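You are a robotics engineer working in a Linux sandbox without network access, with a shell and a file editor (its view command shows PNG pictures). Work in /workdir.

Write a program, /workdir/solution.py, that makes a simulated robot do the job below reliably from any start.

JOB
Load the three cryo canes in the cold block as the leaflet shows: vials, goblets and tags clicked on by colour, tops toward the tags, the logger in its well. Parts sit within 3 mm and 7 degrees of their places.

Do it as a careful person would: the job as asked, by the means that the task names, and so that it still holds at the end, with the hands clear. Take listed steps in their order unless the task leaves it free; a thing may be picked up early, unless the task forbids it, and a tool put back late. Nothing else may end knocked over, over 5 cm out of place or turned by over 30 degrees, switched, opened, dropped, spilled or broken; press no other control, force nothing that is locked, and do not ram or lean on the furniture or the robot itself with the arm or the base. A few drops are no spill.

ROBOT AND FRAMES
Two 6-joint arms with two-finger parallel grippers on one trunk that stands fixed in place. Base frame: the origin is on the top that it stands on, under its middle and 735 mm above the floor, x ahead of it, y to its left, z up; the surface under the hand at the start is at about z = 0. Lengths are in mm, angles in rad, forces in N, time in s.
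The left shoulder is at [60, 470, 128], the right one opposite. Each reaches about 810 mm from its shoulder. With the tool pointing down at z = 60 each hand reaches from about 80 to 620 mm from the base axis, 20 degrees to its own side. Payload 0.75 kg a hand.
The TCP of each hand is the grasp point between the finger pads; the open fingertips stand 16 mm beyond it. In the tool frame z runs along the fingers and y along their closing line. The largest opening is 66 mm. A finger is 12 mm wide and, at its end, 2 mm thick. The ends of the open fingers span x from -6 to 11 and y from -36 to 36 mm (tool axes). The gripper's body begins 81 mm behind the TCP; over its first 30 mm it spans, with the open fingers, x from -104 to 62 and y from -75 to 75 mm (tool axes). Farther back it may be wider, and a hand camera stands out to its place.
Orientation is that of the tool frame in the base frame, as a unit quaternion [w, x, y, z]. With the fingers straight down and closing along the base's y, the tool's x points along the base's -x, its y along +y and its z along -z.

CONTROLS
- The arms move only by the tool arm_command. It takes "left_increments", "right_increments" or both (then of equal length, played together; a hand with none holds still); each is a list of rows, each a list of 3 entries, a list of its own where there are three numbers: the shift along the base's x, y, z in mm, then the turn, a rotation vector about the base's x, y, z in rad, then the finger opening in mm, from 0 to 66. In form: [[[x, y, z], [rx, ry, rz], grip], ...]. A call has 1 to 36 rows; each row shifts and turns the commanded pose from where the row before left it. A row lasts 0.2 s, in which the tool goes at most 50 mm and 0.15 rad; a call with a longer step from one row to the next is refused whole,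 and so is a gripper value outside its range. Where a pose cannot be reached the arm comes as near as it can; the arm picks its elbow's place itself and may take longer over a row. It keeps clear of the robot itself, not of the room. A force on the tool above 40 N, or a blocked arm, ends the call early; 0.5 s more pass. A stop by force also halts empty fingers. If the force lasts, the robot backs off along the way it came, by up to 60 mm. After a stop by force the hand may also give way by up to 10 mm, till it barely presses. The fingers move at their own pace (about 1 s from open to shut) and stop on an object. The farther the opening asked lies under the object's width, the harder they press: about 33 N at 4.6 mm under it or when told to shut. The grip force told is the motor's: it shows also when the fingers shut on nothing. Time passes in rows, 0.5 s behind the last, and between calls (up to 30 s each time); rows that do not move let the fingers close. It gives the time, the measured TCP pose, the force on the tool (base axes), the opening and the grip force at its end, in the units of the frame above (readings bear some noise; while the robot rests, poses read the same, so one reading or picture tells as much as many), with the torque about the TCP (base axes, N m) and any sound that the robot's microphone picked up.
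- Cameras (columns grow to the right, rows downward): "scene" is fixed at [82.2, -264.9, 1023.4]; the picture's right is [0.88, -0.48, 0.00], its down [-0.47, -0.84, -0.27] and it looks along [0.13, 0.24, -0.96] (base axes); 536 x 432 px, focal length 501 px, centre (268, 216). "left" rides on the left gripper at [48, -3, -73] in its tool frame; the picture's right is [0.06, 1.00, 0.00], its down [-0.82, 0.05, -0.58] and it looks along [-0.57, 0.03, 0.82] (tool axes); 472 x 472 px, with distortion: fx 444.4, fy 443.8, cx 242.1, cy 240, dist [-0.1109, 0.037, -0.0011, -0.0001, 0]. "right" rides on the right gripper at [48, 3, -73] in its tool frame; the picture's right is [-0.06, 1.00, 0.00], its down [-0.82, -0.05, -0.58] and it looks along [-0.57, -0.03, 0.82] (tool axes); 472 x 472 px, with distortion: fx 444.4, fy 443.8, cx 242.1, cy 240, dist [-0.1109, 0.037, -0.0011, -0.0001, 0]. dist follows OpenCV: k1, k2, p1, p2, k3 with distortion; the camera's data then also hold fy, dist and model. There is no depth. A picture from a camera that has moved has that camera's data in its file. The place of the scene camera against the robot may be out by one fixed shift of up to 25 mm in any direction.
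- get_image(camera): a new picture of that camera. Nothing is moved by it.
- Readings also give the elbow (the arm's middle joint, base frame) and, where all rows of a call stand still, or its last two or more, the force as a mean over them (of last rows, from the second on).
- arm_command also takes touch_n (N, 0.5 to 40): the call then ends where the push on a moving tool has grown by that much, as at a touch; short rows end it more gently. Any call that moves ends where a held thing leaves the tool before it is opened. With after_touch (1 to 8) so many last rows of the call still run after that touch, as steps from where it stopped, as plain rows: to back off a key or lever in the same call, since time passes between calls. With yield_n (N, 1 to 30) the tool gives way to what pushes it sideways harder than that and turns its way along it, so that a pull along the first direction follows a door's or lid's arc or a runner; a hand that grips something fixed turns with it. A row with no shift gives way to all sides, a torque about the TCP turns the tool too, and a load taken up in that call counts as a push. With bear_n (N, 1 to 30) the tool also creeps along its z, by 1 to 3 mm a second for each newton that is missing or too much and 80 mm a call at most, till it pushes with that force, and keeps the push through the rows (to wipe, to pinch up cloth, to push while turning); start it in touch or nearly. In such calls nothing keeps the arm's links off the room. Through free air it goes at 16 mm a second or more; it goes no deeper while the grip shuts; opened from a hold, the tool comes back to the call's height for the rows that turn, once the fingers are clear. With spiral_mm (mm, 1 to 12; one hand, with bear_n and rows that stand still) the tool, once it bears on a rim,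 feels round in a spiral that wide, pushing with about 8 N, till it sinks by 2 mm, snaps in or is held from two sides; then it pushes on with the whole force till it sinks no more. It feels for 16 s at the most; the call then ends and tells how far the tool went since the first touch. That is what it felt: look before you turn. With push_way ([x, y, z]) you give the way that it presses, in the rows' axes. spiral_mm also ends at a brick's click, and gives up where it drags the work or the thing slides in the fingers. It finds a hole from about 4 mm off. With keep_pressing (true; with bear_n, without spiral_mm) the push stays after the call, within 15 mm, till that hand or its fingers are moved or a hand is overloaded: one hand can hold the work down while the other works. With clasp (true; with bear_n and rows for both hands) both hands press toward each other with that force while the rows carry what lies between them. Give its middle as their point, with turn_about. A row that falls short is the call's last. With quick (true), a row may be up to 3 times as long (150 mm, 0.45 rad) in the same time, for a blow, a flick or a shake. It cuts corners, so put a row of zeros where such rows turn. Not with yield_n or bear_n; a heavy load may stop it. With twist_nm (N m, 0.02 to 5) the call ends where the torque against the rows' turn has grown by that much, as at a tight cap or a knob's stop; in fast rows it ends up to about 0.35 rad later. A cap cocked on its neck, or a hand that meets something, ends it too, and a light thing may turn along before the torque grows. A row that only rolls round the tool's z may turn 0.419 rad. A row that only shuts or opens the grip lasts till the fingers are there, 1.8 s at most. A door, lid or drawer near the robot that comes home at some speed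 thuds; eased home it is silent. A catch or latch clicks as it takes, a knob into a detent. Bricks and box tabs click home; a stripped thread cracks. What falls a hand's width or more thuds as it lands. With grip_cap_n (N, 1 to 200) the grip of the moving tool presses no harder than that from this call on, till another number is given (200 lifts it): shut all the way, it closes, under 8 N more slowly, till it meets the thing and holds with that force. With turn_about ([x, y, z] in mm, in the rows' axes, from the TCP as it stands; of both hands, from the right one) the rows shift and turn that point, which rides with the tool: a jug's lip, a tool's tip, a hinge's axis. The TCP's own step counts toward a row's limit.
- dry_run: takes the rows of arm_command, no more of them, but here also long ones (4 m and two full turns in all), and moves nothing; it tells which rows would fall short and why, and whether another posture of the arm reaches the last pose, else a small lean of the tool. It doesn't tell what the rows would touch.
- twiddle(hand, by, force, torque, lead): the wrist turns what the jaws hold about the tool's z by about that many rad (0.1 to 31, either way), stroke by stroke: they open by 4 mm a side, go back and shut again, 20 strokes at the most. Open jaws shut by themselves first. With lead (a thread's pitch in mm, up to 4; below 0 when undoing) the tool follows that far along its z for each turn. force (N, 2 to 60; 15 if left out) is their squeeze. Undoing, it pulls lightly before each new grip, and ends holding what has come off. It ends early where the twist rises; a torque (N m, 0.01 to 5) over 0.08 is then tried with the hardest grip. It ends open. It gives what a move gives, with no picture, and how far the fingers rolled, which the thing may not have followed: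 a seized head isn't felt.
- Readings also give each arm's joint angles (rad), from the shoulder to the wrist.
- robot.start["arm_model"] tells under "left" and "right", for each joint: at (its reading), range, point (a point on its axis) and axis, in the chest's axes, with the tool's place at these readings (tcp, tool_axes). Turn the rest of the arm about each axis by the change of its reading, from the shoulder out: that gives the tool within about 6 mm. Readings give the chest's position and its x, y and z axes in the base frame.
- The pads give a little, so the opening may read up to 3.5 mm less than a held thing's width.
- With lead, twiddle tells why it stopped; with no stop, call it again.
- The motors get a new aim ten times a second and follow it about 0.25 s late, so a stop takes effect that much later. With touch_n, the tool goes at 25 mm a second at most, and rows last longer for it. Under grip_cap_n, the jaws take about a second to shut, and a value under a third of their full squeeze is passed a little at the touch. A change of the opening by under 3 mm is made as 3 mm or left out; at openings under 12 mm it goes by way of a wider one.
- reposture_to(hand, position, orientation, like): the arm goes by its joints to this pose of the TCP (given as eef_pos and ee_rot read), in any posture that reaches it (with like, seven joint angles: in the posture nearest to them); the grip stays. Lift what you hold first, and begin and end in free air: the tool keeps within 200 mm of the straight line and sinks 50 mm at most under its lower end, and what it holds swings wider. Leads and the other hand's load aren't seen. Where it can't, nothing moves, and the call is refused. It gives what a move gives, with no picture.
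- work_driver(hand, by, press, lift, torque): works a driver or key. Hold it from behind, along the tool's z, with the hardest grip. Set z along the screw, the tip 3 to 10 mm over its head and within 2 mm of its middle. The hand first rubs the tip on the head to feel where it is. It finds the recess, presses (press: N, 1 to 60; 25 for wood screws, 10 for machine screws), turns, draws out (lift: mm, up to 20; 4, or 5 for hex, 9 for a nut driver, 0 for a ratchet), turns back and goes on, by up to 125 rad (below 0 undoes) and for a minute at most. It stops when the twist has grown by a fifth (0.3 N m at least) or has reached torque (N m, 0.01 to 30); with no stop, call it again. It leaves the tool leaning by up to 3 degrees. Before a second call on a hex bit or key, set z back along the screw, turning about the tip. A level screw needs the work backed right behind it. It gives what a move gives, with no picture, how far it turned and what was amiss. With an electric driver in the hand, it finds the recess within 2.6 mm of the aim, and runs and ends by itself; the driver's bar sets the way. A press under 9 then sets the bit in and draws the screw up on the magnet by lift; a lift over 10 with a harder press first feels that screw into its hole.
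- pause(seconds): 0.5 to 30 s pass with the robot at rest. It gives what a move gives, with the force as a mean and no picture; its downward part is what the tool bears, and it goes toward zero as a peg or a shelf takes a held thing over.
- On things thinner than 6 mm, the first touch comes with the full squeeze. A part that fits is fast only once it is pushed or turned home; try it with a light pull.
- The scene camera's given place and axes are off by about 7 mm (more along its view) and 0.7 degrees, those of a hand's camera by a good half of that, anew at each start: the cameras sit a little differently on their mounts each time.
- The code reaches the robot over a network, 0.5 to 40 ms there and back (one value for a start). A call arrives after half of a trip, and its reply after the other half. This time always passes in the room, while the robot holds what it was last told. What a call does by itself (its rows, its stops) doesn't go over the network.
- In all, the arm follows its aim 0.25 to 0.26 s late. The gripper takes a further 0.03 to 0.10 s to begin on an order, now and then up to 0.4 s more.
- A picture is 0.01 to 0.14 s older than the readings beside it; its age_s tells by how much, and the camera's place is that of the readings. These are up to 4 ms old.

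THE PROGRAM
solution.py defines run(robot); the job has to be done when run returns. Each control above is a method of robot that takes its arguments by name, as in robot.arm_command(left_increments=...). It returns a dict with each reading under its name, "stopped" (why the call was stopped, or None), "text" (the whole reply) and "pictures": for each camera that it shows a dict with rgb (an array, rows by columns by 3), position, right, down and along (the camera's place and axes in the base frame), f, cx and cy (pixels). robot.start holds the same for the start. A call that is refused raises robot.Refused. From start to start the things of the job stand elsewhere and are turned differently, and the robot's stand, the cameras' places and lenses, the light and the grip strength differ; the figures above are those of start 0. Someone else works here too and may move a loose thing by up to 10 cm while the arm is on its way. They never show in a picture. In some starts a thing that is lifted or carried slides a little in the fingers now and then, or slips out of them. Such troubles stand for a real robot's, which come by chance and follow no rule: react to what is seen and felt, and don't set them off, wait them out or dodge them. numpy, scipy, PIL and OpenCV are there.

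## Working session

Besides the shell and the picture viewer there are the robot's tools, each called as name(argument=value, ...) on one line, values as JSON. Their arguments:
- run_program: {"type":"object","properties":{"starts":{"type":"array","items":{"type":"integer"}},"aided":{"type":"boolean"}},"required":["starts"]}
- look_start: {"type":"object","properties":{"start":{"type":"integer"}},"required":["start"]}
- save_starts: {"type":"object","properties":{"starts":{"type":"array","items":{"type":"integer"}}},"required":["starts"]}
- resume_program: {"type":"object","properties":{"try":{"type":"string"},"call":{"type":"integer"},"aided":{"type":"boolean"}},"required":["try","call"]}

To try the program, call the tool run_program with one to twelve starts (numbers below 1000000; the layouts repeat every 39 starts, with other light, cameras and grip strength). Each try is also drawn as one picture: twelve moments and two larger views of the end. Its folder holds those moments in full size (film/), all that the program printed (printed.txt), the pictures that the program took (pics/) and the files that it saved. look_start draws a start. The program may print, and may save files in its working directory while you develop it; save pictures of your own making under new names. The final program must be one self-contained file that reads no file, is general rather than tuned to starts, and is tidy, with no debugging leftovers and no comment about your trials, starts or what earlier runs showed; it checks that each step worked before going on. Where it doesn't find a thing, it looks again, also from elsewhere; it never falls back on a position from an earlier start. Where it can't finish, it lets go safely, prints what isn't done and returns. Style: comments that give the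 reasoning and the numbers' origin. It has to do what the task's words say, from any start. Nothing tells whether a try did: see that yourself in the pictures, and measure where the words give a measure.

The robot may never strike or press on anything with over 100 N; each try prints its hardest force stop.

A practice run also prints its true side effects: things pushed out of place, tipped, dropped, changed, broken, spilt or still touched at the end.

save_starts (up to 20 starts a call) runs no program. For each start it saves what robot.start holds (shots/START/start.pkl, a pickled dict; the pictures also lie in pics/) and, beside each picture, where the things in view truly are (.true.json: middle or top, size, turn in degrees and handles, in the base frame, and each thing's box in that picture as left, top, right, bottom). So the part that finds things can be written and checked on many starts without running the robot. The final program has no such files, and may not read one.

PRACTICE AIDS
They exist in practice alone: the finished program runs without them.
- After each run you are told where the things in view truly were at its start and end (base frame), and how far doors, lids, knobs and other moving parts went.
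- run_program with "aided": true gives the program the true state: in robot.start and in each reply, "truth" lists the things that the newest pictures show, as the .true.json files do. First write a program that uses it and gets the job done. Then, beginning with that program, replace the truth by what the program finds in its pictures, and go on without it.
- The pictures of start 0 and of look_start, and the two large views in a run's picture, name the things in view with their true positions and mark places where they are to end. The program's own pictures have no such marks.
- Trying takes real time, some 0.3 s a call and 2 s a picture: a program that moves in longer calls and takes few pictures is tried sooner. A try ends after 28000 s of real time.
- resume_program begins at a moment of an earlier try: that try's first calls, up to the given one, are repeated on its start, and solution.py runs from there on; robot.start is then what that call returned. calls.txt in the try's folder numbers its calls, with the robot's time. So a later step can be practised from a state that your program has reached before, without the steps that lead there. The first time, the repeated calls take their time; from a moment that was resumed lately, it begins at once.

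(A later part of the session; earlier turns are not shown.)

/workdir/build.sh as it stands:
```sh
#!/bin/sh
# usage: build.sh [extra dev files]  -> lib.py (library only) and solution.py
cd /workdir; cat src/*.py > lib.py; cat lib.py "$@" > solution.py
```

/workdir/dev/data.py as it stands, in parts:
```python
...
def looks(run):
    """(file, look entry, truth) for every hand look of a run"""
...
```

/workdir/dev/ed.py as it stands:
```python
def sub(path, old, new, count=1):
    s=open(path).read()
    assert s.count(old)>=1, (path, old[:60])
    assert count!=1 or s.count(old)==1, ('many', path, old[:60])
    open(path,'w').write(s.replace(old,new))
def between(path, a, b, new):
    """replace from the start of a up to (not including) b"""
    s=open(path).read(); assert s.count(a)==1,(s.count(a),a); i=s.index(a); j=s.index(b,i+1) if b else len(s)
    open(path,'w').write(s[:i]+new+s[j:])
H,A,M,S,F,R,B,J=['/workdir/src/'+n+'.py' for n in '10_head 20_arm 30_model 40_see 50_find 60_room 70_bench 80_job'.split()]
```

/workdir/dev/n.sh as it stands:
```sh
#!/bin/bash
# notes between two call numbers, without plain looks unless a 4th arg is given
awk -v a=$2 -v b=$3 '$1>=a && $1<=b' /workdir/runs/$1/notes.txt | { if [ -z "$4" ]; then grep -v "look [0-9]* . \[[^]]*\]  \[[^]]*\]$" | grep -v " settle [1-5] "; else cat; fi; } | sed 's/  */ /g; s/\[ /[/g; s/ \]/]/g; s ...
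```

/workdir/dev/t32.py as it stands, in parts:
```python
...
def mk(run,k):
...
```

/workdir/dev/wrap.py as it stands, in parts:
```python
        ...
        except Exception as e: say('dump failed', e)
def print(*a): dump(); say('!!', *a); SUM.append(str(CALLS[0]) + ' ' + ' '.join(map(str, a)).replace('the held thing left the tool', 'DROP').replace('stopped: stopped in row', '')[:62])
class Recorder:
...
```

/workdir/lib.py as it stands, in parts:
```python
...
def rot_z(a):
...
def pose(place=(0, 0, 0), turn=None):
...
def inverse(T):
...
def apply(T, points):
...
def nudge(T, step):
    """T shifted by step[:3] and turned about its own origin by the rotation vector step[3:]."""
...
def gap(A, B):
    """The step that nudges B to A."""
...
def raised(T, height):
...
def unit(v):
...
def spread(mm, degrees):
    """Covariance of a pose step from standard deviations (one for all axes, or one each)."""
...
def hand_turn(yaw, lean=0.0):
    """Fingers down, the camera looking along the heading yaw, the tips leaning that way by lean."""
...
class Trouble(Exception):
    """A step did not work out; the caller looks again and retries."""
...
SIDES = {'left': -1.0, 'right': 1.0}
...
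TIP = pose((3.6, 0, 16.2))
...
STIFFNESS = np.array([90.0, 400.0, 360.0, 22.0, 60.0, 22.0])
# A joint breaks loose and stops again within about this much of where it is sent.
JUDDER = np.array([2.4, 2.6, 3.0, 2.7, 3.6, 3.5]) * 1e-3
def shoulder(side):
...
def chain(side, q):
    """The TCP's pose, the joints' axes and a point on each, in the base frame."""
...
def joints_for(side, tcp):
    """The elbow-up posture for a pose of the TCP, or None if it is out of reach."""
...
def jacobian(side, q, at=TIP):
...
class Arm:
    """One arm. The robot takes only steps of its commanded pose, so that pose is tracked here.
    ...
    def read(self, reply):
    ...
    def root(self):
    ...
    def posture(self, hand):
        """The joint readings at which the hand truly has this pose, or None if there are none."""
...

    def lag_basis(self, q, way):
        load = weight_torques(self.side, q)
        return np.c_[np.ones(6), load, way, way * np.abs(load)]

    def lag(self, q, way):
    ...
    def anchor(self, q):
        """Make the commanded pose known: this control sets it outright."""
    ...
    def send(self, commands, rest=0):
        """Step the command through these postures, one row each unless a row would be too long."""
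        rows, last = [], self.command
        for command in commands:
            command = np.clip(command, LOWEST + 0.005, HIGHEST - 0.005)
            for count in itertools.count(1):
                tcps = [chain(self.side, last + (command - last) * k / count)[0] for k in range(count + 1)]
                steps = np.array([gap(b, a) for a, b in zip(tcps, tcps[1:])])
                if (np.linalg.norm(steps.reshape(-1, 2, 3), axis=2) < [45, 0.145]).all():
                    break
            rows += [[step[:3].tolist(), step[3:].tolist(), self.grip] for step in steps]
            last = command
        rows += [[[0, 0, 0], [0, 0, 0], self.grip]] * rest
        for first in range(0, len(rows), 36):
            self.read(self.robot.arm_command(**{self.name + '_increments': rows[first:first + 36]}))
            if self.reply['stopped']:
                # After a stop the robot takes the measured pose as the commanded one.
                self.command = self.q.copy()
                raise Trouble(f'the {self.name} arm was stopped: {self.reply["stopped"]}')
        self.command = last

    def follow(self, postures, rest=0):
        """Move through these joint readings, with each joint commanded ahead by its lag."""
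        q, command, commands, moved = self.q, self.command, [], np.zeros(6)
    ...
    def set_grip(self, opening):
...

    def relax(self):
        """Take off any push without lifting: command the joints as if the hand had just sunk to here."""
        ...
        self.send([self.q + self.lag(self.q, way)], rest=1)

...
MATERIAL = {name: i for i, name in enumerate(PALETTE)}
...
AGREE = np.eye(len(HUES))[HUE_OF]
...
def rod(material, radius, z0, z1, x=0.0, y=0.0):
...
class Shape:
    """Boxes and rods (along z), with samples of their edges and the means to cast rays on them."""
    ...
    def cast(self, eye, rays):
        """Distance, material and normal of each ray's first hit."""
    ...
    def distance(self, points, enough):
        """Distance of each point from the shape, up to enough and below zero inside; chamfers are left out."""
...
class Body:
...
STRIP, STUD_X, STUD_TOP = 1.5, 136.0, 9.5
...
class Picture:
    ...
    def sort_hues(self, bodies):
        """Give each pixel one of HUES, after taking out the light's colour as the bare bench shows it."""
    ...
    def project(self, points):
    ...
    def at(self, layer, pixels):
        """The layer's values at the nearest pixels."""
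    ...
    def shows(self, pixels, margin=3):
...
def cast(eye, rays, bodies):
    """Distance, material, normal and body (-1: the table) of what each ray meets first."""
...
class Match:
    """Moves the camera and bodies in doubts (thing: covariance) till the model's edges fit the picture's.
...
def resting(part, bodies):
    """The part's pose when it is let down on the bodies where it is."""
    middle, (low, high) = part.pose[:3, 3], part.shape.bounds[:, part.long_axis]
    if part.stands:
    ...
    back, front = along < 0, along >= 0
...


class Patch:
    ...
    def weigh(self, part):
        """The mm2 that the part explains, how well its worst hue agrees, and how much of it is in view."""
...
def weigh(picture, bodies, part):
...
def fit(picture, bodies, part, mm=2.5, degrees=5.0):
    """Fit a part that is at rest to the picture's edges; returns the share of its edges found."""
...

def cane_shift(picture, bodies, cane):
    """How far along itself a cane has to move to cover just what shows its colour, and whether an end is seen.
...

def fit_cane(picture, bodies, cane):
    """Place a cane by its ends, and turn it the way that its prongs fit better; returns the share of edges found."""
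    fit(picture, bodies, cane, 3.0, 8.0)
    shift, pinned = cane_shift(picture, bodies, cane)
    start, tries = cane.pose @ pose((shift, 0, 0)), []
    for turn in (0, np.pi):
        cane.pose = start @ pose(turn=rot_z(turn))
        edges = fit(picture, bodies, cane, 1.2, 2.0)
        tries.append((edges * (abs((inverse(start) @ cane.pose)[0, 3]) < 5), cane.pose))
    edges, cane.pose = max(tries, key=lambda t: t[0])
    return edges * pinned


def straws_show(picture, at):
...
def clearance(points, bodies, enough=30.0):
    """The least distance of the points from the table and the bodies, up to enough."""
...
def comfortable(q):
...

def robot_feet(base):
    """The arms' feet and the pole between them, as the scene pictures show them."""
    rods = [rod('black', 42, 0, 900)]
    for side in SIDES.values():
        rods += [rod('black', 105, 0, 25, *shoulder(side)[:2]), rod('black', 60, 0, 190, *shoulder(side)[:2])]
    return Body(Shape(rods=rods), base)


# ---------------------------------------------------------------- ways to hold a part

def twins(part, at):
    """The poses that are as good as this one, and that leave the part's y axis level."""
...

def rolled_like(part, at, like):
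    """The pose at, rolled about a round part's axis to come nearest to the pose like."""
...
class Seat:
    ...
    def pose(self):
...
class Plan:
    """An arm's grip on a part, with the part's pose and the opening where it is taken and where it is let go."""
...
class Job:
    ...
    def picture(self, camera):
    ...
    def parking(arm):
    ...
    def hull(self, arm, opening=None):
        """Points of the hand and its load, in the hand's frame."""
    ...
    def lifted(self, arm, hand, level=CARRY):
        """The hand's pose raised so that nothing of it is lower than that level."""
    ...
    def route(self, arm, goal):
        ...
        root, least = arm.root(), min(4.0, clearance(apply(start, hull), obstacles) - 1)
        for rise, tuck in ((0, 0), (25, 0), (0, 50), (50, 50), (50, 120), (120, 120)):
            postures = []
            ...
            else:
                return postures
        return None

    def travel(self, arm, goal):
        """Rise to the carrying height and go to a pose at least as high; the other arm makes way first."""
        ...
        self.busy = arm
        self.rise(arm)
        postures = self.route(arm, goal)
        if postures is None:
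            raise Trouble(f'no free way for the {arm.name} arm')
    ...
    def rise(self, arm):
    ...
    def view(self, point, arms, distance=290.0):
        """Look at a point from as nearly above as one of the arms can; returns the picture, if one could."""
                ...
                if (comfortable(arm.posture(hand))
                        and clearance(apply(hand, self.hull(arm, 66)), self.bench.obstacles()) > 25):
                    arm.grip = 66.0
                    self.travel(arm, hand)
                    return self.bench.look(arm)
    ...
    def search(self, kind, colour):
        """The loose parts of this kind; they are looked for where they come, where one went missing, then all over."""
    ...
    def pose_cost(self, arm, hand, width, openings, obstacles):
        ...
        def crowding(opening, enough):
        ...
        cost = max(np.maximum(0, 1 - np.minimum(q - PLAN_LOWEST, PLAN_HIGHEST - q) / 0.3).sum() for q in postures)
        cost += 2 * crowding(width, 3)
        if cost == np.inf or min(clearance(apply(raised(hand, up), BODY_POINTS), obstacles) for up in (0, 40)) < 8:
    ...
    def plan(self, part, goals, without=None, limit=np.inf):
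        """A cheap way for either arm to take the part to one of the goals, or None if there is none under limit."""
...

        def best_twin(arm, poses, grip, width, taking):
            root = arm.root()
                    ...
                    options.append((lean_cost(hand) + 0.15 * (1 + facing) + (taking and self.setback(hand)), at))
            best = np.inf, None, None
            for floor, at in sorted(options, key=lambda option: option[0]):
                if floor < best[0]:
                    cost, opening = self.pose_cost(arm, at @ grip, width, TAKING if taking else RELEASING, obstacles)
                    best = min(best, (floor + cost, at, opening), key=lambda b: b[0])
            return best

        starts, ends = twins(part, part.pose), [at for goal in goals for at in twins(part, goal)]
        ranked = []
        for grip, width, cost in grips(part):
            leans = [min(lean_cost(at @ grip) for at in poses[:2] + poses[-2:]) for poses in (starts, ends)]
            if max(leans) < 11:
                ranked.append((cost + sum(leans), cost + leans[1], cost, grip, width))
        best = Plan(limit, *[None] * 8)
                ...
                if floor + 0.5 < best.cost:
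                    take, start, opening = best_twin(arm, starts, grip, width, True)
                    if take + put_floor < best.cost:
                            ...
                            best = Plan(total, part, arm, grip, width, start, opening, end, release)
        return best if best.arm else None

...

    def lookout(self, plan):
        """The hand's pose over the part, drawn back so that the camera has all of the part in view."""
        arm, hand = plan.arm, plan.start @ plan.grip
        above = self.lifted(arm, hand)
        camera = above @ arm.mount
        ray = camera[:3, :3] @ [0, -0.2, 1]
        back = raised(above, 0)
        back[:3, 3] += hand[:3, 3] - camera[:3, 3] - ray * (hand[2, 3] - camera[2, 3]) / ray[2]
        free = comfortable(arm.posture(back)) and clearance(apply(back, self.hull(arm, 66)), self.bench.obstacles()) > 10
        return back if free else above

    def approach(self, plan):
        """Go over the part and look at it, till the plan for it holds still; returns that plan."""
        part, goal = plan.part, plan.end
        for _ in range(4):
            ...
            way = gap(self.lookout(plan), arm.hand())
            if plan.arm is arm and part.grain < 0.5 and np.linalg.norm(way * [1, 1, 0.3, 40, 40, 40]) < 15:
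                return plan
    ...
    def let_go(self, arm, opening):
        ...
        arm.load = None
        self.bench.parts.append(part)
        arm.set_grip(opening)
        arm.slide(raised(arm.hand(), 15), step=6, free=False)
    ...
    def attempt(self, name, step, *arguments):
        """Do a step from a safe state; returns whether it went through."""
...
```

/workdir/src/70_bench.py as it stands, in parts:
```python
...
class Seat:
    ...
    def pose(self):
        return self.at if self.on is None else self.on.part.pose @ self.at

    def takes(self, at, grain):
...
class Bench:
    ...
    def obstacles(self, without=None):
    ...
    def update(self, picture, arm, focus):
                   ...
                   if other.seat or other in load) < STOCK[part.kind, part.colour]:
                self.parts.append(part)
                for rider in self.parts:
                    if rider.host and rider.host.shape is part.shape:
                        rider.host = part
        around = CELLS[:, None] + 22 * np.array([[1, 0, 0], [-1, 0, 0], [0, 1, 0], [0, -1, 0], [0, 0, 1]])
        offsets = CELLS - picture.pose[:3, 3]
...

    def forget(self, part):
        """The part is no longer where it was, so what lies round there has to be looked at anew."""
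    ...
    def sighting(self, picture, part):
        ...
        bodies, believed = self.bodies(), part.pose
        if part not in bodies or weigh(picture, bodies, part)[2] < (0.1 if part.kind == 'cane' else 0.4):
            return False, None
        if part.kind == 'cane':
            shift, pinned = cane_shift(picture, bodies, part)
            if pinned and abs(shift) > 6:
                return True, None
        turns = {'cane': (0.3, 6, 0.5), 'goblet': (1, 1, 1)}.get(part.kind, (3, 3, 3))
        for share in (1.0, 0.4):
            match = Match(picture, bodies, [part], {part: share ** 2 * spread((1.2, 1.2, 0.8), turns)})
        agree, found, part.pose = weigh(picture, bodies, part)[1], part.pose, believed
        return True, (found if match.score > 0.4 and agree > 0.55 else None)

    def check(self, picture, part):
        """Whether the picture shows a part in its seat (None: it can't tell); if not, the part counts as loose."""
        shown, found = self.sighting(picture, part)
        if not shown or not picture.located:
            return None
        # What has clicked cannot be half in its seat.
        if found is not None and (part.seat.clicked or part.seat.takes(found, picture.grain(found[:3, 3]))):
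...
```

```bash
cd /workdir/dev; export OMP_NUM_THREADS=1; cat > t39.py <<'E'
from data import *
from scipy.optimize import least_squares
S=pickle.load(open('S.pkl','rb')); O=np.array([s[0] for s in S]); H=np.array([nudge(s[1],gap(s[2],s[1])/2)@TIP for s in S]); root=shoulder(-1.0)
def dist(p):
    # hand: a ring of points round its z at depth d1, a pair at the fingers' linkage, and a ring at the wrist
    r1,d1,x1,y2,k2,d2,r3,d3, cx,cz,top,R=p
    a=np.linspace(0,2*np.pi,24,endpoint=False)
    out=[]
    P1=np.c_[x1+r1*np.cos(a),r1*np.sin(a),-d1+0*a]; P3=np.c_[r3*np.cos(a),r3*np.sin(a),-d3+0*a]
    P=np.concatenate([np.tile(np.r_[P1,P3],(len(O),1,1)),np.stack([np.c_[0*O,s*(y2+k2*O),-d2+0*O] for s in(-1,1)],1)],1)
    W=np.einsum('nij,npj->npi',H[:,:3,:3],P)+H[:,None,:3,3]-[root[0]+cx,root[1],0]
    W[...,2]-=np.clip(W[...,2],0,top)
    return np.linalg.norm(W,axis=2).min(1)-R
best=None; rng=np.random.default_rng(0)
for k in range(25):
    p0=np.array([50,90,0,40,.5,70,40,170,10,0,80,90])*(1+.25*rng.standard_normal(12))
    r=least_squares(lambda p:np.r_[dist(p),(p[0]-50)*.05],p0)
    if best is None or r.cost<best.cost: best=r
print(best.x.round(1),np.std(dist(best.x)),np.percentile(dist(best.x),[0,2,50,98,100]))
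E
timeout 500 python t39.py
```

```text
[     30.7      99.       -7.5     -47.8       1.3      41.      301.1     -23.        7.9 -270401.5      37.2     133. ] 5.13011744543205 [-15.17 -11.54   0.08  10.16  14.38]
```

```bash
cd /workdir; cat > dev/x2.py <<'E'
import re
def run(robot):
    arm = Arm(robot, 'left'); arm.anchor(Job.parking(arm))
    for now, opening in ((66, 26), (66, 66), (26, 26), (26, 66), (12, 12)):
        arm.set_grip(now)
        b = np.radians(-20); turn = hand_turn(b + np.radians(90), 0)
        tcps = [pose(shoulder(-1.0) * [1, 1, 0] + [r * np.cos(b), r * np.sin(b), 28], turn) for r in range(200, 99, -4)]
        q = joints_for(-1.0, tcps[0])
        path = [chain(-1.0, arm.command + (q - arm.command) * k / 8)[0] for k in range(9)] + tcps[1:]
        r = robot.dry_run(left_increments=[[gap(n, a)[:3].tolist(), gap(n, a)[3:].tolist(), opening] for a, n in zip(path, path[1:])])
        print(now, opening, 200 - 4 * (int(re.search(r'row (\d+)', r['text'])[1]) - 8))
    for y in (0, 100):
      for yaw in (0, 90, 170):
        tcps = [pose([x, y, 28], hand_turn(np.radians(yaw - 90))) for x in range(250, 19, -10)]
        q = joints_for(-1.0, tcps[0])
        path = [chain(-1.0, arm.command + (q - arm.command) * k / 8)[0] for k in range(9)] + tcps[1:]
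        r = robot.dry_run(left_increments=[[gap(n, a)[:3].tolist(), gap(n, a)[3:].tolist(), 26] for a, n in zip(path, path[1:])])
        m = re.search(r'row (\d+)', r['text']); print(y, yaw, m and 250 - 10 * (int(m[1]) - 8), end='; ')
E
./build.sh dev/x2.py; python - <<'E'
import pickle,glob
for f in sorted(glob.glob('runs/01[34]*/log.pkl')):
    L=pickle.load(open(f,'rb')); o=[(e['n'],v[-75:]) for e in L if e['kind']=='call' for k,v in e['r'].items() if 'reach' in k]
    ks={k for e in L if e['kind']=='call' for k in e['r'] if 'reach' in k}
    if o: print(f,len(o),o[:3],ks)
E
```

```text
runs/014_start60/log.pkl 57 [(380, "2 (row 2: the arm would meet the robot's body; short by 7.0 mm and 0.0 rad)"), (381, "1 (row 1: the arm would meet the robot's body; short by 4.0 mm and 0.0 rad)"), (382, "1 (row 1: the arm would meet the robot's body; short by 3.0 mm and 0.0 rad)")] {'left hand out of reach, approached as far as the arm can'}
```

run_program(starts=[60], aided=true)

```text
start 60: the program ran to its end; ended at 6 s after 17 calls; force stops 0; side effects: none; picture: runs/016_start60/film.png
truly, at the start (base frame, mm): red cane middle [325.0, -175.0, 22.0], turned 180.0 degrees; blue cane middle [325.0, -215.0, 22.0], turned 180.0 degrees; green cane middle [325.0, -135.0, 22.0], turned 180.0 degrees; temperature logger middle [414.0, -65.0, 31.0], turned 177.0 degrees; red vial middle [224.0, 255.0, 14.0], turned -14.0 degrees; red vial middle [272.0, 455.0, 13.0], turned -82.0 degrees; red vial middle [314.0, 285.0, 14.0], turned -90.0 degrees; red vial middle [356.0, 365.0, 14.0], turned -90.0 degrees; red vial middle [467.0, 378.0, 14.0], turned 52.0 degrees; blue vial middle [189.0, 429.0, 14.0], turned 93.0 degrees; blue vial middle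 [272.0, 285.0, 14.0], turned -90.0 degrees; blue vial middle [358.0, 524.0, 6.0], turned 166.0 degrees; blue vial middle [356.0, 285.0, 14.0], turned 90.0 degrees; blue vial middle [417.0, 261.0, 14.0], turned -104.0 degrees; straw goblet middle [219.0, -370.0, 6.0], turned 170.0 degrees; straw goblet middle [409.0, -315.0, 14.0], turned 65.0 degrees
truly, at the end (base frame, mm): red cane middle [325.0, -175.0, 22.0], turned 180.0 degrees; blue cane middle [325.0, -215.0, 22.0], turned 180.0 degrees; green cane middle [325.0, -135.0, 22.0], turned 180.0 degrees; temperature logger middle [414.0, -65.0, 31.0], turned 177.0 degrees; red vial middle [224.0, 255.0, 14.0], turned -14.0 degrees; red vial middle [272.0, 455.0, 13.0], turned -82.0 degrees; red vial middle [314.0, 285.0, 14.0], turned -90.0 degrees; red vial middle [356.0, 365.0, 14.0], turned -90.0 degrees; red vial middle [467.0, 378.0, 14.0], turned 52.0 degrees; blue vial middle [189.0, 429.0, 14.0], turned 93.0 degrees; blue vial middle [272.0, 285.0, 14.0], turned -90.0 degrees; blue vial middle [358.0, 524.0, 6.0], turned 166.0 degrees; blue vial middle [356.0, 285.0, 14.0], turned 90.0 degrees; blue vial middle [417.0, 261.0, 14.0], turned -104.0 degrees; straw goblet middle [219.0, -370.0, 6.0], turned 170.0 degrees; straw goblet middle [409.0, -315.0, 14.0], turned 65.0 degrees
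66 26 172
66 66 172
26 26 152
26 66 152
12 12 144
0 0 260; 0 90 260; 0 170 260; 100 0 30; 100 90 None; 100 170 None;
```

```bash
cd /workdir; PYTHONPATH=dev python - <<'E'
from ed import *
sub(A,'''    def lag_basis(self, q, way):''','''    def allows(self, postures):
        """Whether the robot, which keeps clear of its own shoulder, would go through these postures."""
        tcps = [chain(self.side, q)[0] for q in [self.command, *postures[::-1][::len(postures) // 36 + 1][::-1]]]
        if min(np.linalg.norm((tcp[:3, 3] - shoulder(self.side))[:2]) for tcp in tcps[1:]) > SHOULDER_ROOM:
            return True
        rows = [[step[:3].tolist(), step[3:].tolist(), self.grip] for step in map(gap, tcps[1:], tcps)]
        return f'{self.name} hand would fall short' not in self.robot.dry_run(**{self.name + '_increments': rows})

    def allows_pose(self, hand, opening):
        """Whether the hand can come down to this pose with that opening, with 6 mm to spare for its lag."""
        away = (hand[:3, 3] - self.root()) * [1, 1, 0]
        if np.linalg.norm(away) > SHOULDER_ROOM:
            return True
        # The robot answers for the fingers as they are now; wider ones are like a hand that is nearer.
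        nearer = pose(-unit(away) * (6 + (opening - self.opening) / 2 * abs(unit(away) @ hand[:3, 1])))
        down = [self.posture(raised(nearer @ hand, up)) for up in (max(0, 190 - hand[2, 3]), 50, 25, 0)]
        if any(q is None for q in down):
            return False
        return self.allows([*np.linspace(self.command, down[0], 9)[1:], *down[1:]])

    def lag_basis(self, q, way):''')
sub(A,"""# A joint breaks loose""","""# Beyond this distance from its shoulder's axis, no pose of the hand meets the robot.
SHOULDER_ROOM = 250.0
# A joint breaks loose""")
sub(A,"""                raise Trouble(f'the {self.name} arm was stopped: {self.reply["stopped"]}')
""","""                raise Trouble(f'the {self.name} arm was stopped: {self.reply["stopped"]}')
            if f'{self.name} hand out of reach' in self.reply['text']:
                self.anchor(self.q)
                raise Trouble(f'the {self.name} arm fell short')
""")
between(R,'def robot_feet(base):','# ---------------------------------------------------------------- ways to hold','''def robot_feet(base):
    """The arms' feet and the pole between them, as the scene pictures show them."""
    rods = [rod('black', 42, 0, 900)] + [rod('black', 105, 0, 25, *shoulder(side)[:2]) for side in SIDES.values()]
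    return Body(Shape(rods=rods), base)


''')
between(R,'def twins(part, at):','def rolled_like','''def twins(part, at, tilts=(0,)):
    """The poses that are as good as this one: rolled about a round part's axis.

    A part that lies keeps its y axis level, or tilts it by so many degrees.
    """
    if part.kind == 'cane':
        return [at]
    rolls = range(0, 360, 20) if abs(at[2, 2]) > 0.7 else [side + tilt for tilt in tilts for side in (0, 180)]
    return [at @ pose(turn=rot_z(roll)) for roll in np.radians(rolls)]


''')
sub(J,"""        starts, ends = twins(part, part.pose), [at for goal in goals for at in twins(part, goal)]
""","""        starts = twins(part, part.pose, (0, -12, 12, -24, 24))
        ends = [at for goal in goals for at in twins(part, goal)]
""")
sub(J,"for at in poses[:2] + poses[-2:]) for poses in (starts, ends)]","for at in poses) for poses in (starts[:2], ends[:2] + ends[-2:])]")
sub(J,"""                    best = min(best, (floor + cost, at, opening), key=lambda b: b[0])
            return best
""","""                    if floor + cost < best[0] and arm.allows_pose(at @ grip, opening):
                        best = floor + cost, at, opening
            return best
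""")
sub(J,"""        def best_twin(arm, poses, grip, width, taking):""","""        def best_twin(arm, poses, grip, width, taking, limit):""")
sub(J,"""            best = np.inf, None, None
            for floor, at""","""            best = limit, None, None
            for floor, at""")
between(J,"                    take, start, opening = best_twin(","        return best if best.arm","""                    extra = cost + 0.3 * (arm is not self.busy)
                    take, start, opening = best_twin(arm, starts, grip, width, True, best.cost - extra - put_floor)
                    if start is not None:
                        put, end, release = best_twin(arm, ends, grip, width, False, best.cost - extra - take)
                        if end is not None:
                            best = Plan(extra + take + put, part, arm, grip, width, start, opening, end, release)
""")
sub(J,"ranked.append((cost + sum(leans), cost + leans[1], cost, grip, width))","ranked.append((cost + sum(leans), leans[1], cost, grip, width))")
sub(J,"(50, 120), (120, 120)):","(50, 120), (120, 120), (60, -40), (140, 0)):")
sub(J,"""            else:
                return postures
        return None
""","""            else:
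                if arm.allows(postures):
                    return postures
        return None
""")
sub(J,"""                        and clearance(apply(hand, self.hull(arm, 66)), self.bench.obstacles()) > 25):
""","""                        and clearance(apply(hand, self.hull(arm, 66)), self.bench.obstacles()) > 25
                        and arm.allows_pose(hand, 66)):
""")
between(J,'    def lookout(self, plan):','    def approach(','''    def lookout(self, plan):
        """The hand's pose over the part, drawn back or raised so that the camera has all of the part in view."""
        arm, hand = plan.arm, plan.start @ plan.grip
        for up, share in ((0, 1), (20, 0.5), (30, 0), (55, 1), (55, 0)):
            above = raised(self.lifted(arm, hand), up)
            camera = above @ arm.mount
            ray = camera[:3, :3] @ [0, -0.2, 1]
            above[:3, 3] += share * (hand[:3, 3] - camera[:3, 3] - ray * (hand[2, 3] - camera[2, 3]) / ray[2])
            if (comfortable(arm.posture(above)) and arm.allows_pose(above, 66)
                    and clearance(apply(above, self.hull(arm, 66)), self.bench.obstacles()) > 10):
                return above
        return self.lifted(arm, hand)

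''')
sub(J,"part.grain < 0.5 and","part.grain < 0.55 and")
# seated canes: glare can take their colour away, but not put it where they are not
between(B,"        if part.kind == 'cane':\n            shift, pinned","    def check(self","""        turns = {'cane': (0.3, 6, 0.5), 'goblet': (1, 1, 1)}.get(part.kind, (3, 3, 3))
        for share in (1.0, 0.4):
            match = Match(picture, bodies, [part], {part: share ** 2 * spread((1.2, 1.2, 0.8), turns)})
        there = match.score > 0.4 and weigh(picture, bodies, part)[1] > 0.55
        if part.kind == 'cane':
            # Glare can take a cane's colour away, but cannot put it beyond the lane's ends.
            along, gains = cane_colour(picture, bodies, part)
            there = (there or match.score > 0.6) and gains[(abs(along) > 150) & (abs(along) < 190)].clip(0).sum() < 12
        found, part.pose = part.pose, believed
        return True, (found if there else None)

""")
between(F,"def cane_shift(","def fit_cane(",'''def cane_colour(picture, bodies, cane):
    """For each mm along a cane and beyond: how far it shows the cane's colour (1) or another one (-1)."""
    along, eye = np.arange(-435.0, 436), picture.pose[:3, 3]
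    points = apply(cane.pose, [[x, y, STRIP] for y in (-7.4, -3, 3, 7.4) for x in along])
    pixels, rays = picture.project(points), unit(points - eye)
    depth, material, _, _ = cast(eye, rays, [body for body in bodies if body is not cane])
    shown = (picture.shows(pixels) & (rays @ picture.pose[:3, 2] > 0.6)
             & (depth > np.linalg.norm(points - eye, axis=1) - 3))
    seen = picture.at(picture.hues, pixels)
    gains = (AGREE[MATERIAL[cane.colour + ' cane'], seen] - AGREE[material, seen]) * shown
    return along, gains.reshape(4, -1).mean(0)


''')
between(F,'def fit_cane(','    for turn in (0, np.pi):','''def fit_cane(picture, bodies, cane):
    """Fit a cane of which only the line is known; returns the share of its edges found, 0 if no end is in view.

    Its prongs repeat, so edges alone would also fit some centimetres off. It is first slid to where
    it covers most of its colour, and then turned the way in which its prongs fit better.
    """
    fit(picture, bodies, cane, 3.0, 8.0)
    along, gains = cane_colour(picture, bodies, cane)
    shifts, totals = along[145:-145], np.convolve(gains, np.ones(291), 'valid')
    shift = shifts[totals.argmax()]
    pinned = totals.max() - totals[np.abs(shifts - shift) > 10].max() > 2.5
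    start, tries = cane.pose @ pose((shift, 0, 0)), []
''')
# riders follow whichever part stands for their cane
sub(B,"""                self.parts.append(part)
                for rider in self.parts:
                    if rider.host and rider.host.shape is part.shape:
                        rider.host = part
""","""                self.add(part)
""")
sub(B,'''    def forget(self, part):''','''    def add(self, part):
        """Take up a part; a cane that was lost sight of gets back what is clicked on it."""
        self.parts.append(part)
        for rider in self.parts:
            if rider.host and rider.host.shape is part.shape:
                rider.host = part

    def forget(self, part):''')
sub(J,"""            self.bench.parts.append(part)
            self.attempt(seat""","""            self.bench.add(part)
            self.attempt(seat""")
sub(B,"""        return self.at if self.on is None else self.on.part.pose @ self.at
""","""        if self.on is None:
            return self.at
        return (self.on.part or self.on).pose @ self.at
""")
sub(B,"""        if part not in bodies or weigh""","""        if part not in bodies or (part.host and not part.host.seat) or weigh""") if False else None
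E
grep -n "def sighting" -A22 src/70_bench.py; ./build.sh dev/wrap.py
```

```text
173:    def sighting(self, picture, part):
174-        """Whether the picture shows the place of a seated part, and the part's pose if it is there."""
175-        bodies, believed = self.bodies(), part.pose
176-        if part not in bodies or weigh(picture, bodies, part)[2] < (0.1 if part.kind == 'cane' else 0.4):
177-            return False, None
178-        turns = {'cane': (0.3, 6, 0.5), 'goblet': (1, 1, 1)}.get(part.kind, (3, 3, 3))
179-        for share in (1.0, 0.4):
180-            match = Match(picture, bodies, [part], {part: share ** 2 * spread((1.2, 1.2, 0.8), turns)})
181-        there = match.score > 0.4 and weigh(picture, bodies, part)[1] > 0.55
182-        if part.kind == 'cane':
183-            # Glare can take a cane's colour away, but cannot put it beyond the lane's ends.
184-            along, gains = cane_colour(picture, bodies, part)
185-            there = (there or match.score > 0.6) and gains[(abs(along) > 150) & (abs(along) < 190)].clip(0).sum() < 12
186-        found, part.pose = part.pose, believed
187-        return True, (found if there else None)
188-
189-    def check(self, picture, part):
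190-        """Whether the picture shows a part in its seat (None: it can't tell); if not, the part counts as loose."""
191-        shown, found = self.sighting(picture, part)
192-        if not shown or not picture.located:
193-            return None
194-        # What has clicked cannot be half in its seat.
195-        if found is not None and (part.seat.clicked or part.seat.takes(found, picture.grain(found[:3, 3]))):
```

```bash
cd /workdir; W=190 dev/n.sh 014_start16 205 270 | grep -v "sighting\|heard" | head -24; echo; W=190 dev/n.sh 014_start23 284 312 | grep -v "sighting\|heard"| head; echo;  W=190 dev/n.sh 014_start41 462 492 | grep -v "sighting\|heard"|head; grep -h "STOPPED" runs/014_*/notes.txt | cut -c1-100
```

```text
206 press 34.0 calls 3 F [0. -7. 25.5] clicked moved [-0. 2.3 -3.2] at [205.3 -38.1 35.2]
212 == red vial no. 5 [205. -94.] left from [224. 265. 14.] cost 5.8 direct [-2.8 0. 6.] 26 lean [0, 0] t 312 1.0
227 !! red vial no. 5: the fingers did not close on it
234 look 53 l [182. 290. 190.] [0. 0.7 -0.9] +blue vial[196. 357. 14.] +red vial[224. 262. 14.]
234 == red vial no. 5 [205. -94.] left from [224. 262. 14.] cost 6.8 direct [2.8 0. 6.] 26 lean [0, 0] t 366 6.0
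243 !! red vial no. 5: the fingers did not close on it
250 look 56 l [183. 290. 191.] [0.1 0.2 -0.3] +red vial[224. 262. 14.]
250 == red vial no. 5 [205. -94.] left from [224. 262. 14.] cost 9.4 RELAY [380. -60. 14.] [2.8 0. -15.] 26 lean [0, 0] t 397 11.4
263 look 59 l [369. -47. 71.] [-1. 0.8 0.8] hold 0.68 [-15.5 0.2 -3.5] [-89.4 0.6 -0.1] [0.5 -0.8 -0.6]
265 press 7.0 calls 0 F [-5.5 8.5 2.7] clicked moved [0. 0. 0.] at [379.1 -59.5 14.7]
270 == red vial no. 5 [205. -94.] right from [379. -59. 14.] cost 1.1 direct [2.8 0. 0.] 26 lean [0, 0] t 436 0.3

298 !! blue vial no. 1: the fingers did not close on it
305 look 68 l [225. 276. 184.] [-0.1 0. 0.] +blue vial[273. 235. 14.]
305 == blue vial no. 1 [241. 117.] left from [230. 315. 14.] cost 0.1 direct [-2.8 0. -0.] 26 lean [0, 0] t 470 1.4

462 press 8.0 calls 1 F [4.9 10.5 9.2] clicked moved [-0.3 -0.5 -3.1] at [275.6 80. 36.7]
462 press 34.0 calls 0 F [4.9 10.5 9.2] clicked moved [0. 0. 0.] at [275.6 80. 36.7]
468 == green goblet no. 2 [277. -49.] right from [255. -393. 19.] cost 0.8 direct [2.8 0. 0.4] 26 lean [5, 7] t 684 0.1
470 look 101 r [250. -386. 65.] UNLOCATED [-0. -0.2 0.1]
474 look 102 r [253. -394. 34.] UNLOCATED [-0. -0. 0.]
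478 !! green goblet no. 2: the fingers did not close on it
485 look 103 r [218. -386. 192.] [0.1 0. -0.6] +green goblet[254. -394. 11.] -green tag[234. -352. 15.]
485 == green goblet no. 2 [277. -49.] right from [254. -394. 11.] cost 1.3 direct [2.8 0. 0.] 26 lean [5, 0] t 708 0.5
487 look 104 r [251. -383. 65.] UNLOCATED [-0.1 0. 0.3]
491 look 105 r [254. -395. 25.] UNLOCATED [-0. 0. 0.]
590    STOPPED stopped in row 4 (right hand): the force on the tool passed its limit at 40 N (the re
608    STOPPED stopped in row 3 (right hand): the force on the tool passed its limit at 41 N (the re
265    STOPPED stopped in row 4 (left hand): the force on the tool passed its limit at 40 N (the rea
```

```bash
cd /workdir/dev; export OMP_NUM_THREADS=1; python calls.py 014_start16 214 228 "red vial" | cut -c1-130 | tail -9; ./n.sh 014_start16 213 228 all; python calls.py 014_start23 293 299 | cut -c1-130;  W=190 ./n.sh 014_start23 250 298 all | grep -v "sighting [a-z]* cane"; S=300 python pic.py 14_16:51:224,262,14,150 14_16:52:224,262,14,150 14_23:66 14_23:67:272,235,14,150 14_41:100 14_41:101 14_41:102 14_41:103
```

```text
220 img ('red vial', [224.0, 314.0, 14.0], 179.0, 11, [7.0, 22.0]) ('red vial', [204.0, 63.0, 38.0], -90.0, 147, [29.0, 47.0]) ('r
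221 l 343.7 cmd [0 0 0] 1 26 pos [241.2, 309.0, 81.6] F [-4.8, 3.2, -1.7] open 25.4 0.1  
222 l 344.8 cmd [-23.4   4.   -1.4] 3 26 pos [220.6, 311.6, 80.2] F [5.1, -3.8, -0.3] open 25.4 0.2  
223 l 346.4 cmd [  2.3  -0.3 -40.1] 4 26 pos [221.5, 311.9, 42.6] F [0.2, -0.4, 4.5] open 25.4 0.0  
224 img ('red vial', [224.0, 314.0, 14.0], 179.0, 11, [7.0, 22.0]) ('red vial', [204.0, 63.0, 38.0], -90.0, 147, [29.0, 47.0]) ('r
225 l 347.5 cmd [ 0.8  0.3 -6.9] 2 26 pos [223.5, 311.0, 36.4] F [-0.1, -0.8, 3.1] open 25.4 0.1  
226 l 348.7 cmd [ 0.2  0.1 -9. ] 3 26 pos [223.7, 311.3, 27.5] F [0.1, -1.1, 4.3] open 25.4 0.1  
227 l 354.2 cmd [0 0 0] 1 0 pos [223.3, 307.1, 27.5] F [1.6, -5.5, 1.1] open 17.3 23.9  
228 l 355.1 cmd [-0.9 -4.6 -0.8] 2 0 pos [223.2, 307.1, 27.4] F [0.2, 2.0, 14.6] open 17.3 23.8  
214 look 49 l [248. 264. 64.] [1.1 0. 0.8]
217 look 50 l [203. 265. 63.] [-0.5 0.5 -0.7]
220 look 51 l [247. 262. 64.] [0.4 -0.3 0.7]
224 look 52 l [228. 264. 26.] [-0.4 -0.2 -0.]
227 !! red vial no. 5: the fingers did not close on it
293 l 458.4 cmd [-0.8 -0.6 -0. ] 1 26 pos [274.8, 183.3, 36.1] F [-1.0, -0.1, 2.0] open 25.7 0.1  
294 l 459.5 cmd [ 0.8 -1.2 12.5] 3 26 pos [274.5, 182.9, 42.0] F [3.9, -7.4, -2.6] open 25.7 0.1  
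295 l 460.2 cmd [  0.3   3.3 -18.9] 1 26 pos [275.2, 184.4, 32.0] F [0.4, -1.2, 4.1] open 25.7 0.0  
296 l 460.9 cmd [-1.1 -0.9 -3.8] 1 26 pos [274.9, 185.0, 26.1] F [-1.3, 0.9, 2.6] open 25.7 0.1  
297 l 461.7 cmd [ 1.7 -4.  14.1] 1 26 pos [275.5, 182.6, 32.8] F [3.7, -4.9, -3.1] open 25.7 0.1  
298 l 462.8 cmd [0 0 0] 1 0 pos [274.9, 181.2, 37.1] F [-1.6, 0.1, -0.1] open 0.0 21.4  
299 l 463.7 cmd [-2.   0.2  7.9] 2 0 pos [273.1, 183.2, 44.6] F [-2.5, 3.6, -2.2] open 0.0 21.2  
251 look 61 l [205. -95. 64.] [-0.1 -0.2 -0.4] hold 0.71 [3.2 0.1 -3.2] [-74.8 0.1 -15.2] [-0.5 0. 2.1]
253 look 62 l [205. -94. 48.] [-0.1 -0. 0.3] hold 0.75 [3.2 0.1 -3.5] [-74.5 -0.1 -15.5] [0.2 0.6 0.5]
257 settle 4 0.8 [-0.8 0.1 -0.3]
258 look 63 l [205. -93. 45.] [0.1 0. -0.1] hold 0.71 [3.2 0.1 -3.7] [-73.9 -0.1 -16.1] [0.2 -0.2 0.4]
260 press 8.0 calls 1 F [0.9 -3.6 9.3] moved [-0.5 1.6 -0.8] at [205.5 -94. 37.2]
265 STOPPED stopped in row 4 (left hand): the force on the tool passed its limit at 40 N (the readings are from after the stop)
269 look 64 l [207. -96. 70.] [0.2 -0.2 -0.2]
269 sighting red vial [-0.1 -0. -0.3 -0.5 0. 0.4]
273 settle 2 0.6 [-0.2 -0.6 -0.4]
277 press 8.0 calls 3 F [0.6 -3.2 10.1] moved [-0.1 11.8 -15.] at None
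278 heard snap
278 press 34.0 calls 1 F [3.5 -14. 19.] clicked moved [-0.6 0.3 -0.5] at None
281 !! red vial no. 5 tamped True
282 look 65 l [206. -86. 82.] [0.1 0.2 0.]
282 sighting red vial [0.1 0.1 -0.2 -0.2 -0. 0.3]
282 == blue vial no. 1 [241. 117.] left from [272. 235. 14.] cost 0.1 direct [-2.8 0. -0.] 26 lean [0, 0] t 438 0.3
285 look 66 l [271. 251. 78.] [-0.1 -0. 0.1]
289 look 67 l [271. 235. 41.] [-0.1 0.1 -0.]
293 settle 3 0.7 [0.3 -0.4 -1.]
297 settle 3 7.7 [1.1 -1.2 4.7]
298 !! blue vial no. 1: the fingers did not close on it
```

View /workdir/v/a.png

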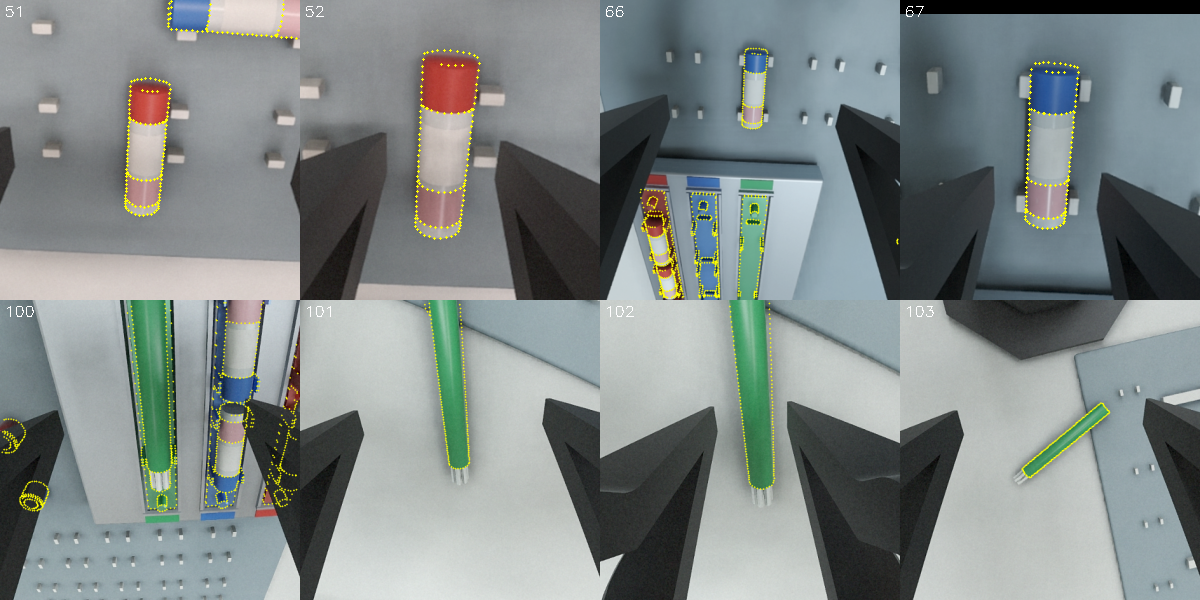

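```bash
cd /workdir; PYTHONPATH=dev python - <<'E'
from ed import *
between(A,"            if self.reply['stopped']:","        self.command = last","""            stopped = self.reply['stopped']
            if stopped or f'{self.name} hand out of reach' in self.reply['text']:
                # The robot has then changed the commanded pose by itself.
                self.command = self.unloaded()
                self.anchor(self.command)
                raise Trouble(f'the {self.name} arm {stopped or "fell short"}')
""")
between(A,"    def relax(self):",None,'''    def unloaded(self):
        """The command that neither pushes nor lifts: as if the hand had just sunk to here."""
        way = np.linalg.lstsq(jacobian(self.side, self.q), [0, 0, -1.0, 0, 0, 0], rcond=None)[0]
        return self.q + self.lag(self.q, np.clip(way * 2e3, -1, 1))

    def relax(self):
        self.send([self.unloaded()], rest=1)
''')
sub(J,"""        self.rise(arm)
        arm.anchor(arm.q)
""","""        self.rise(arm)
""")
sub(J,"cost += 2 * crowding(width, 3)","cost += 4 * crowding(width, 3)")
sub(F,'''    """The part's pose when it is let down on the bodies where it is."""
''','''    """The part's pose when it is let down on the bodies where it is; loose round parts would roll from under it."""
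    bodies = [body for body in bodies if not isinstance(body, Part) or body.seat or body.kind == 'cane']
''')
sub(B,'''        """Take up a part; a cane that was lost sight of gets back what is clicked on it."""
        self.parts.append(part)
''','''        """Take up a part, in place of any that a piece of it was mistaken for.

        A cane that was lost sight of gets back what is clicked on it.
        """
        self.parts = [other for other in self.parts if other.seat or other.colour != part.colour
                      or part.shape.distance(apply(inverse(part.pose), [other.pose[:3, 3]]), 9)[0] > 0] + [part]
''')
sub(B,"9)[0] > 0] + [part]","9)[0]\n                      > (8 if part.kind == 'cane' else 0)] + [part]") if False else None
E
sed -i "s/replace('stopped: stopped in row', '')/replace('stopped in row', '')/" dev/wrap.py; ./build.sh dev/wrap.py; cd dev;  export OMP_NUM_THREADS=1 OPENBLAS_NUM_THREADS=1; python t36.py 2>&1 | tail -1; cat > t40.py <<'E'
from t32 import *
# all cane sightings in far/near pictures of the last runs
import collections
bad=0;n=0
for run in sys.argv[1:]:
    notes=open(f'/workdir/runs/{run}/notes.txt').read().split('\n')
    calls=sorted({int(l.split()[0]) for l in notes if 'sighting' in l and 'cane False' in l})[:3]
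    L=looks(run)
    for k,(f,e,t) in enumerate(L):
        if e['n'] in calls:
            job=mk(run,k); p=picture(f,e); p.located=True; p.sort_hues(job.bench.bodies())
            print(run,k,[(q.colour,job.bench.check(p,q)) for q in list(job.bench.parts) if q.kind=='cane' and q.seat])
E
python t40.py 014_start0 014_start12 014_start16 014_start23
```

```text
NameError: name 'cane_shift' is not defined. Did you mean: 'cane_shape'?
014_start0 22 [('red', True), ('blue', True), ('green', True)]
014_start0 133 [('red', True), ('green', True), ('blue', True)]
014_start0 136 [('red', True), ('blue', True), ('green', True)]
014_start12 69 [('red', True), ('blue', True), ('green', True)]
014_start12 103 [('red', True), ('green', True), ('blue', True)]
014_start12 104 [('red', True), ('green', True), ('blue', True)]
014_start16 90 [('red', True), ('blue', True), ('green', True)]
014_start16 91 [('red', True), ('green', True), ('blue', True)]
014_start23 23 [('red', True), ('blue', True), ('green', True)]
014_start23 25 [('red', True), ('blue', True), ('green', True)]
014_start23 28 [('red', True), ('blue', True), ('green', True)]
```

```bash
cd /workdir && ls && wc -l src/*.py dev/wrap.py solution.py && cat build.sh && ls tries 2>/dev/null | tail -5
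```

```text
build.sh
dev
lib.py
mont.py
pics
runs
shots
solution.py
src
src_bak13
start0
util.py
v
    82 src/10_head.py
   349 src/20_arm.py
   251 src/30_model.py
   316 src/40_see.py
   247 src/50_find.py
    86 src/60_room.py
   221 src/70_bench.py
   598 src/80_job.py
    66 dev/wrap.py
  2216 solution.py
  4432 total
#!/bin/sh
# usage: build.sh [extra dev files]  -> lib.py (library only) and solution.py
cd /workdir; cat src/*.py > lib.py; cat lib.py "$@" > solution.py
```

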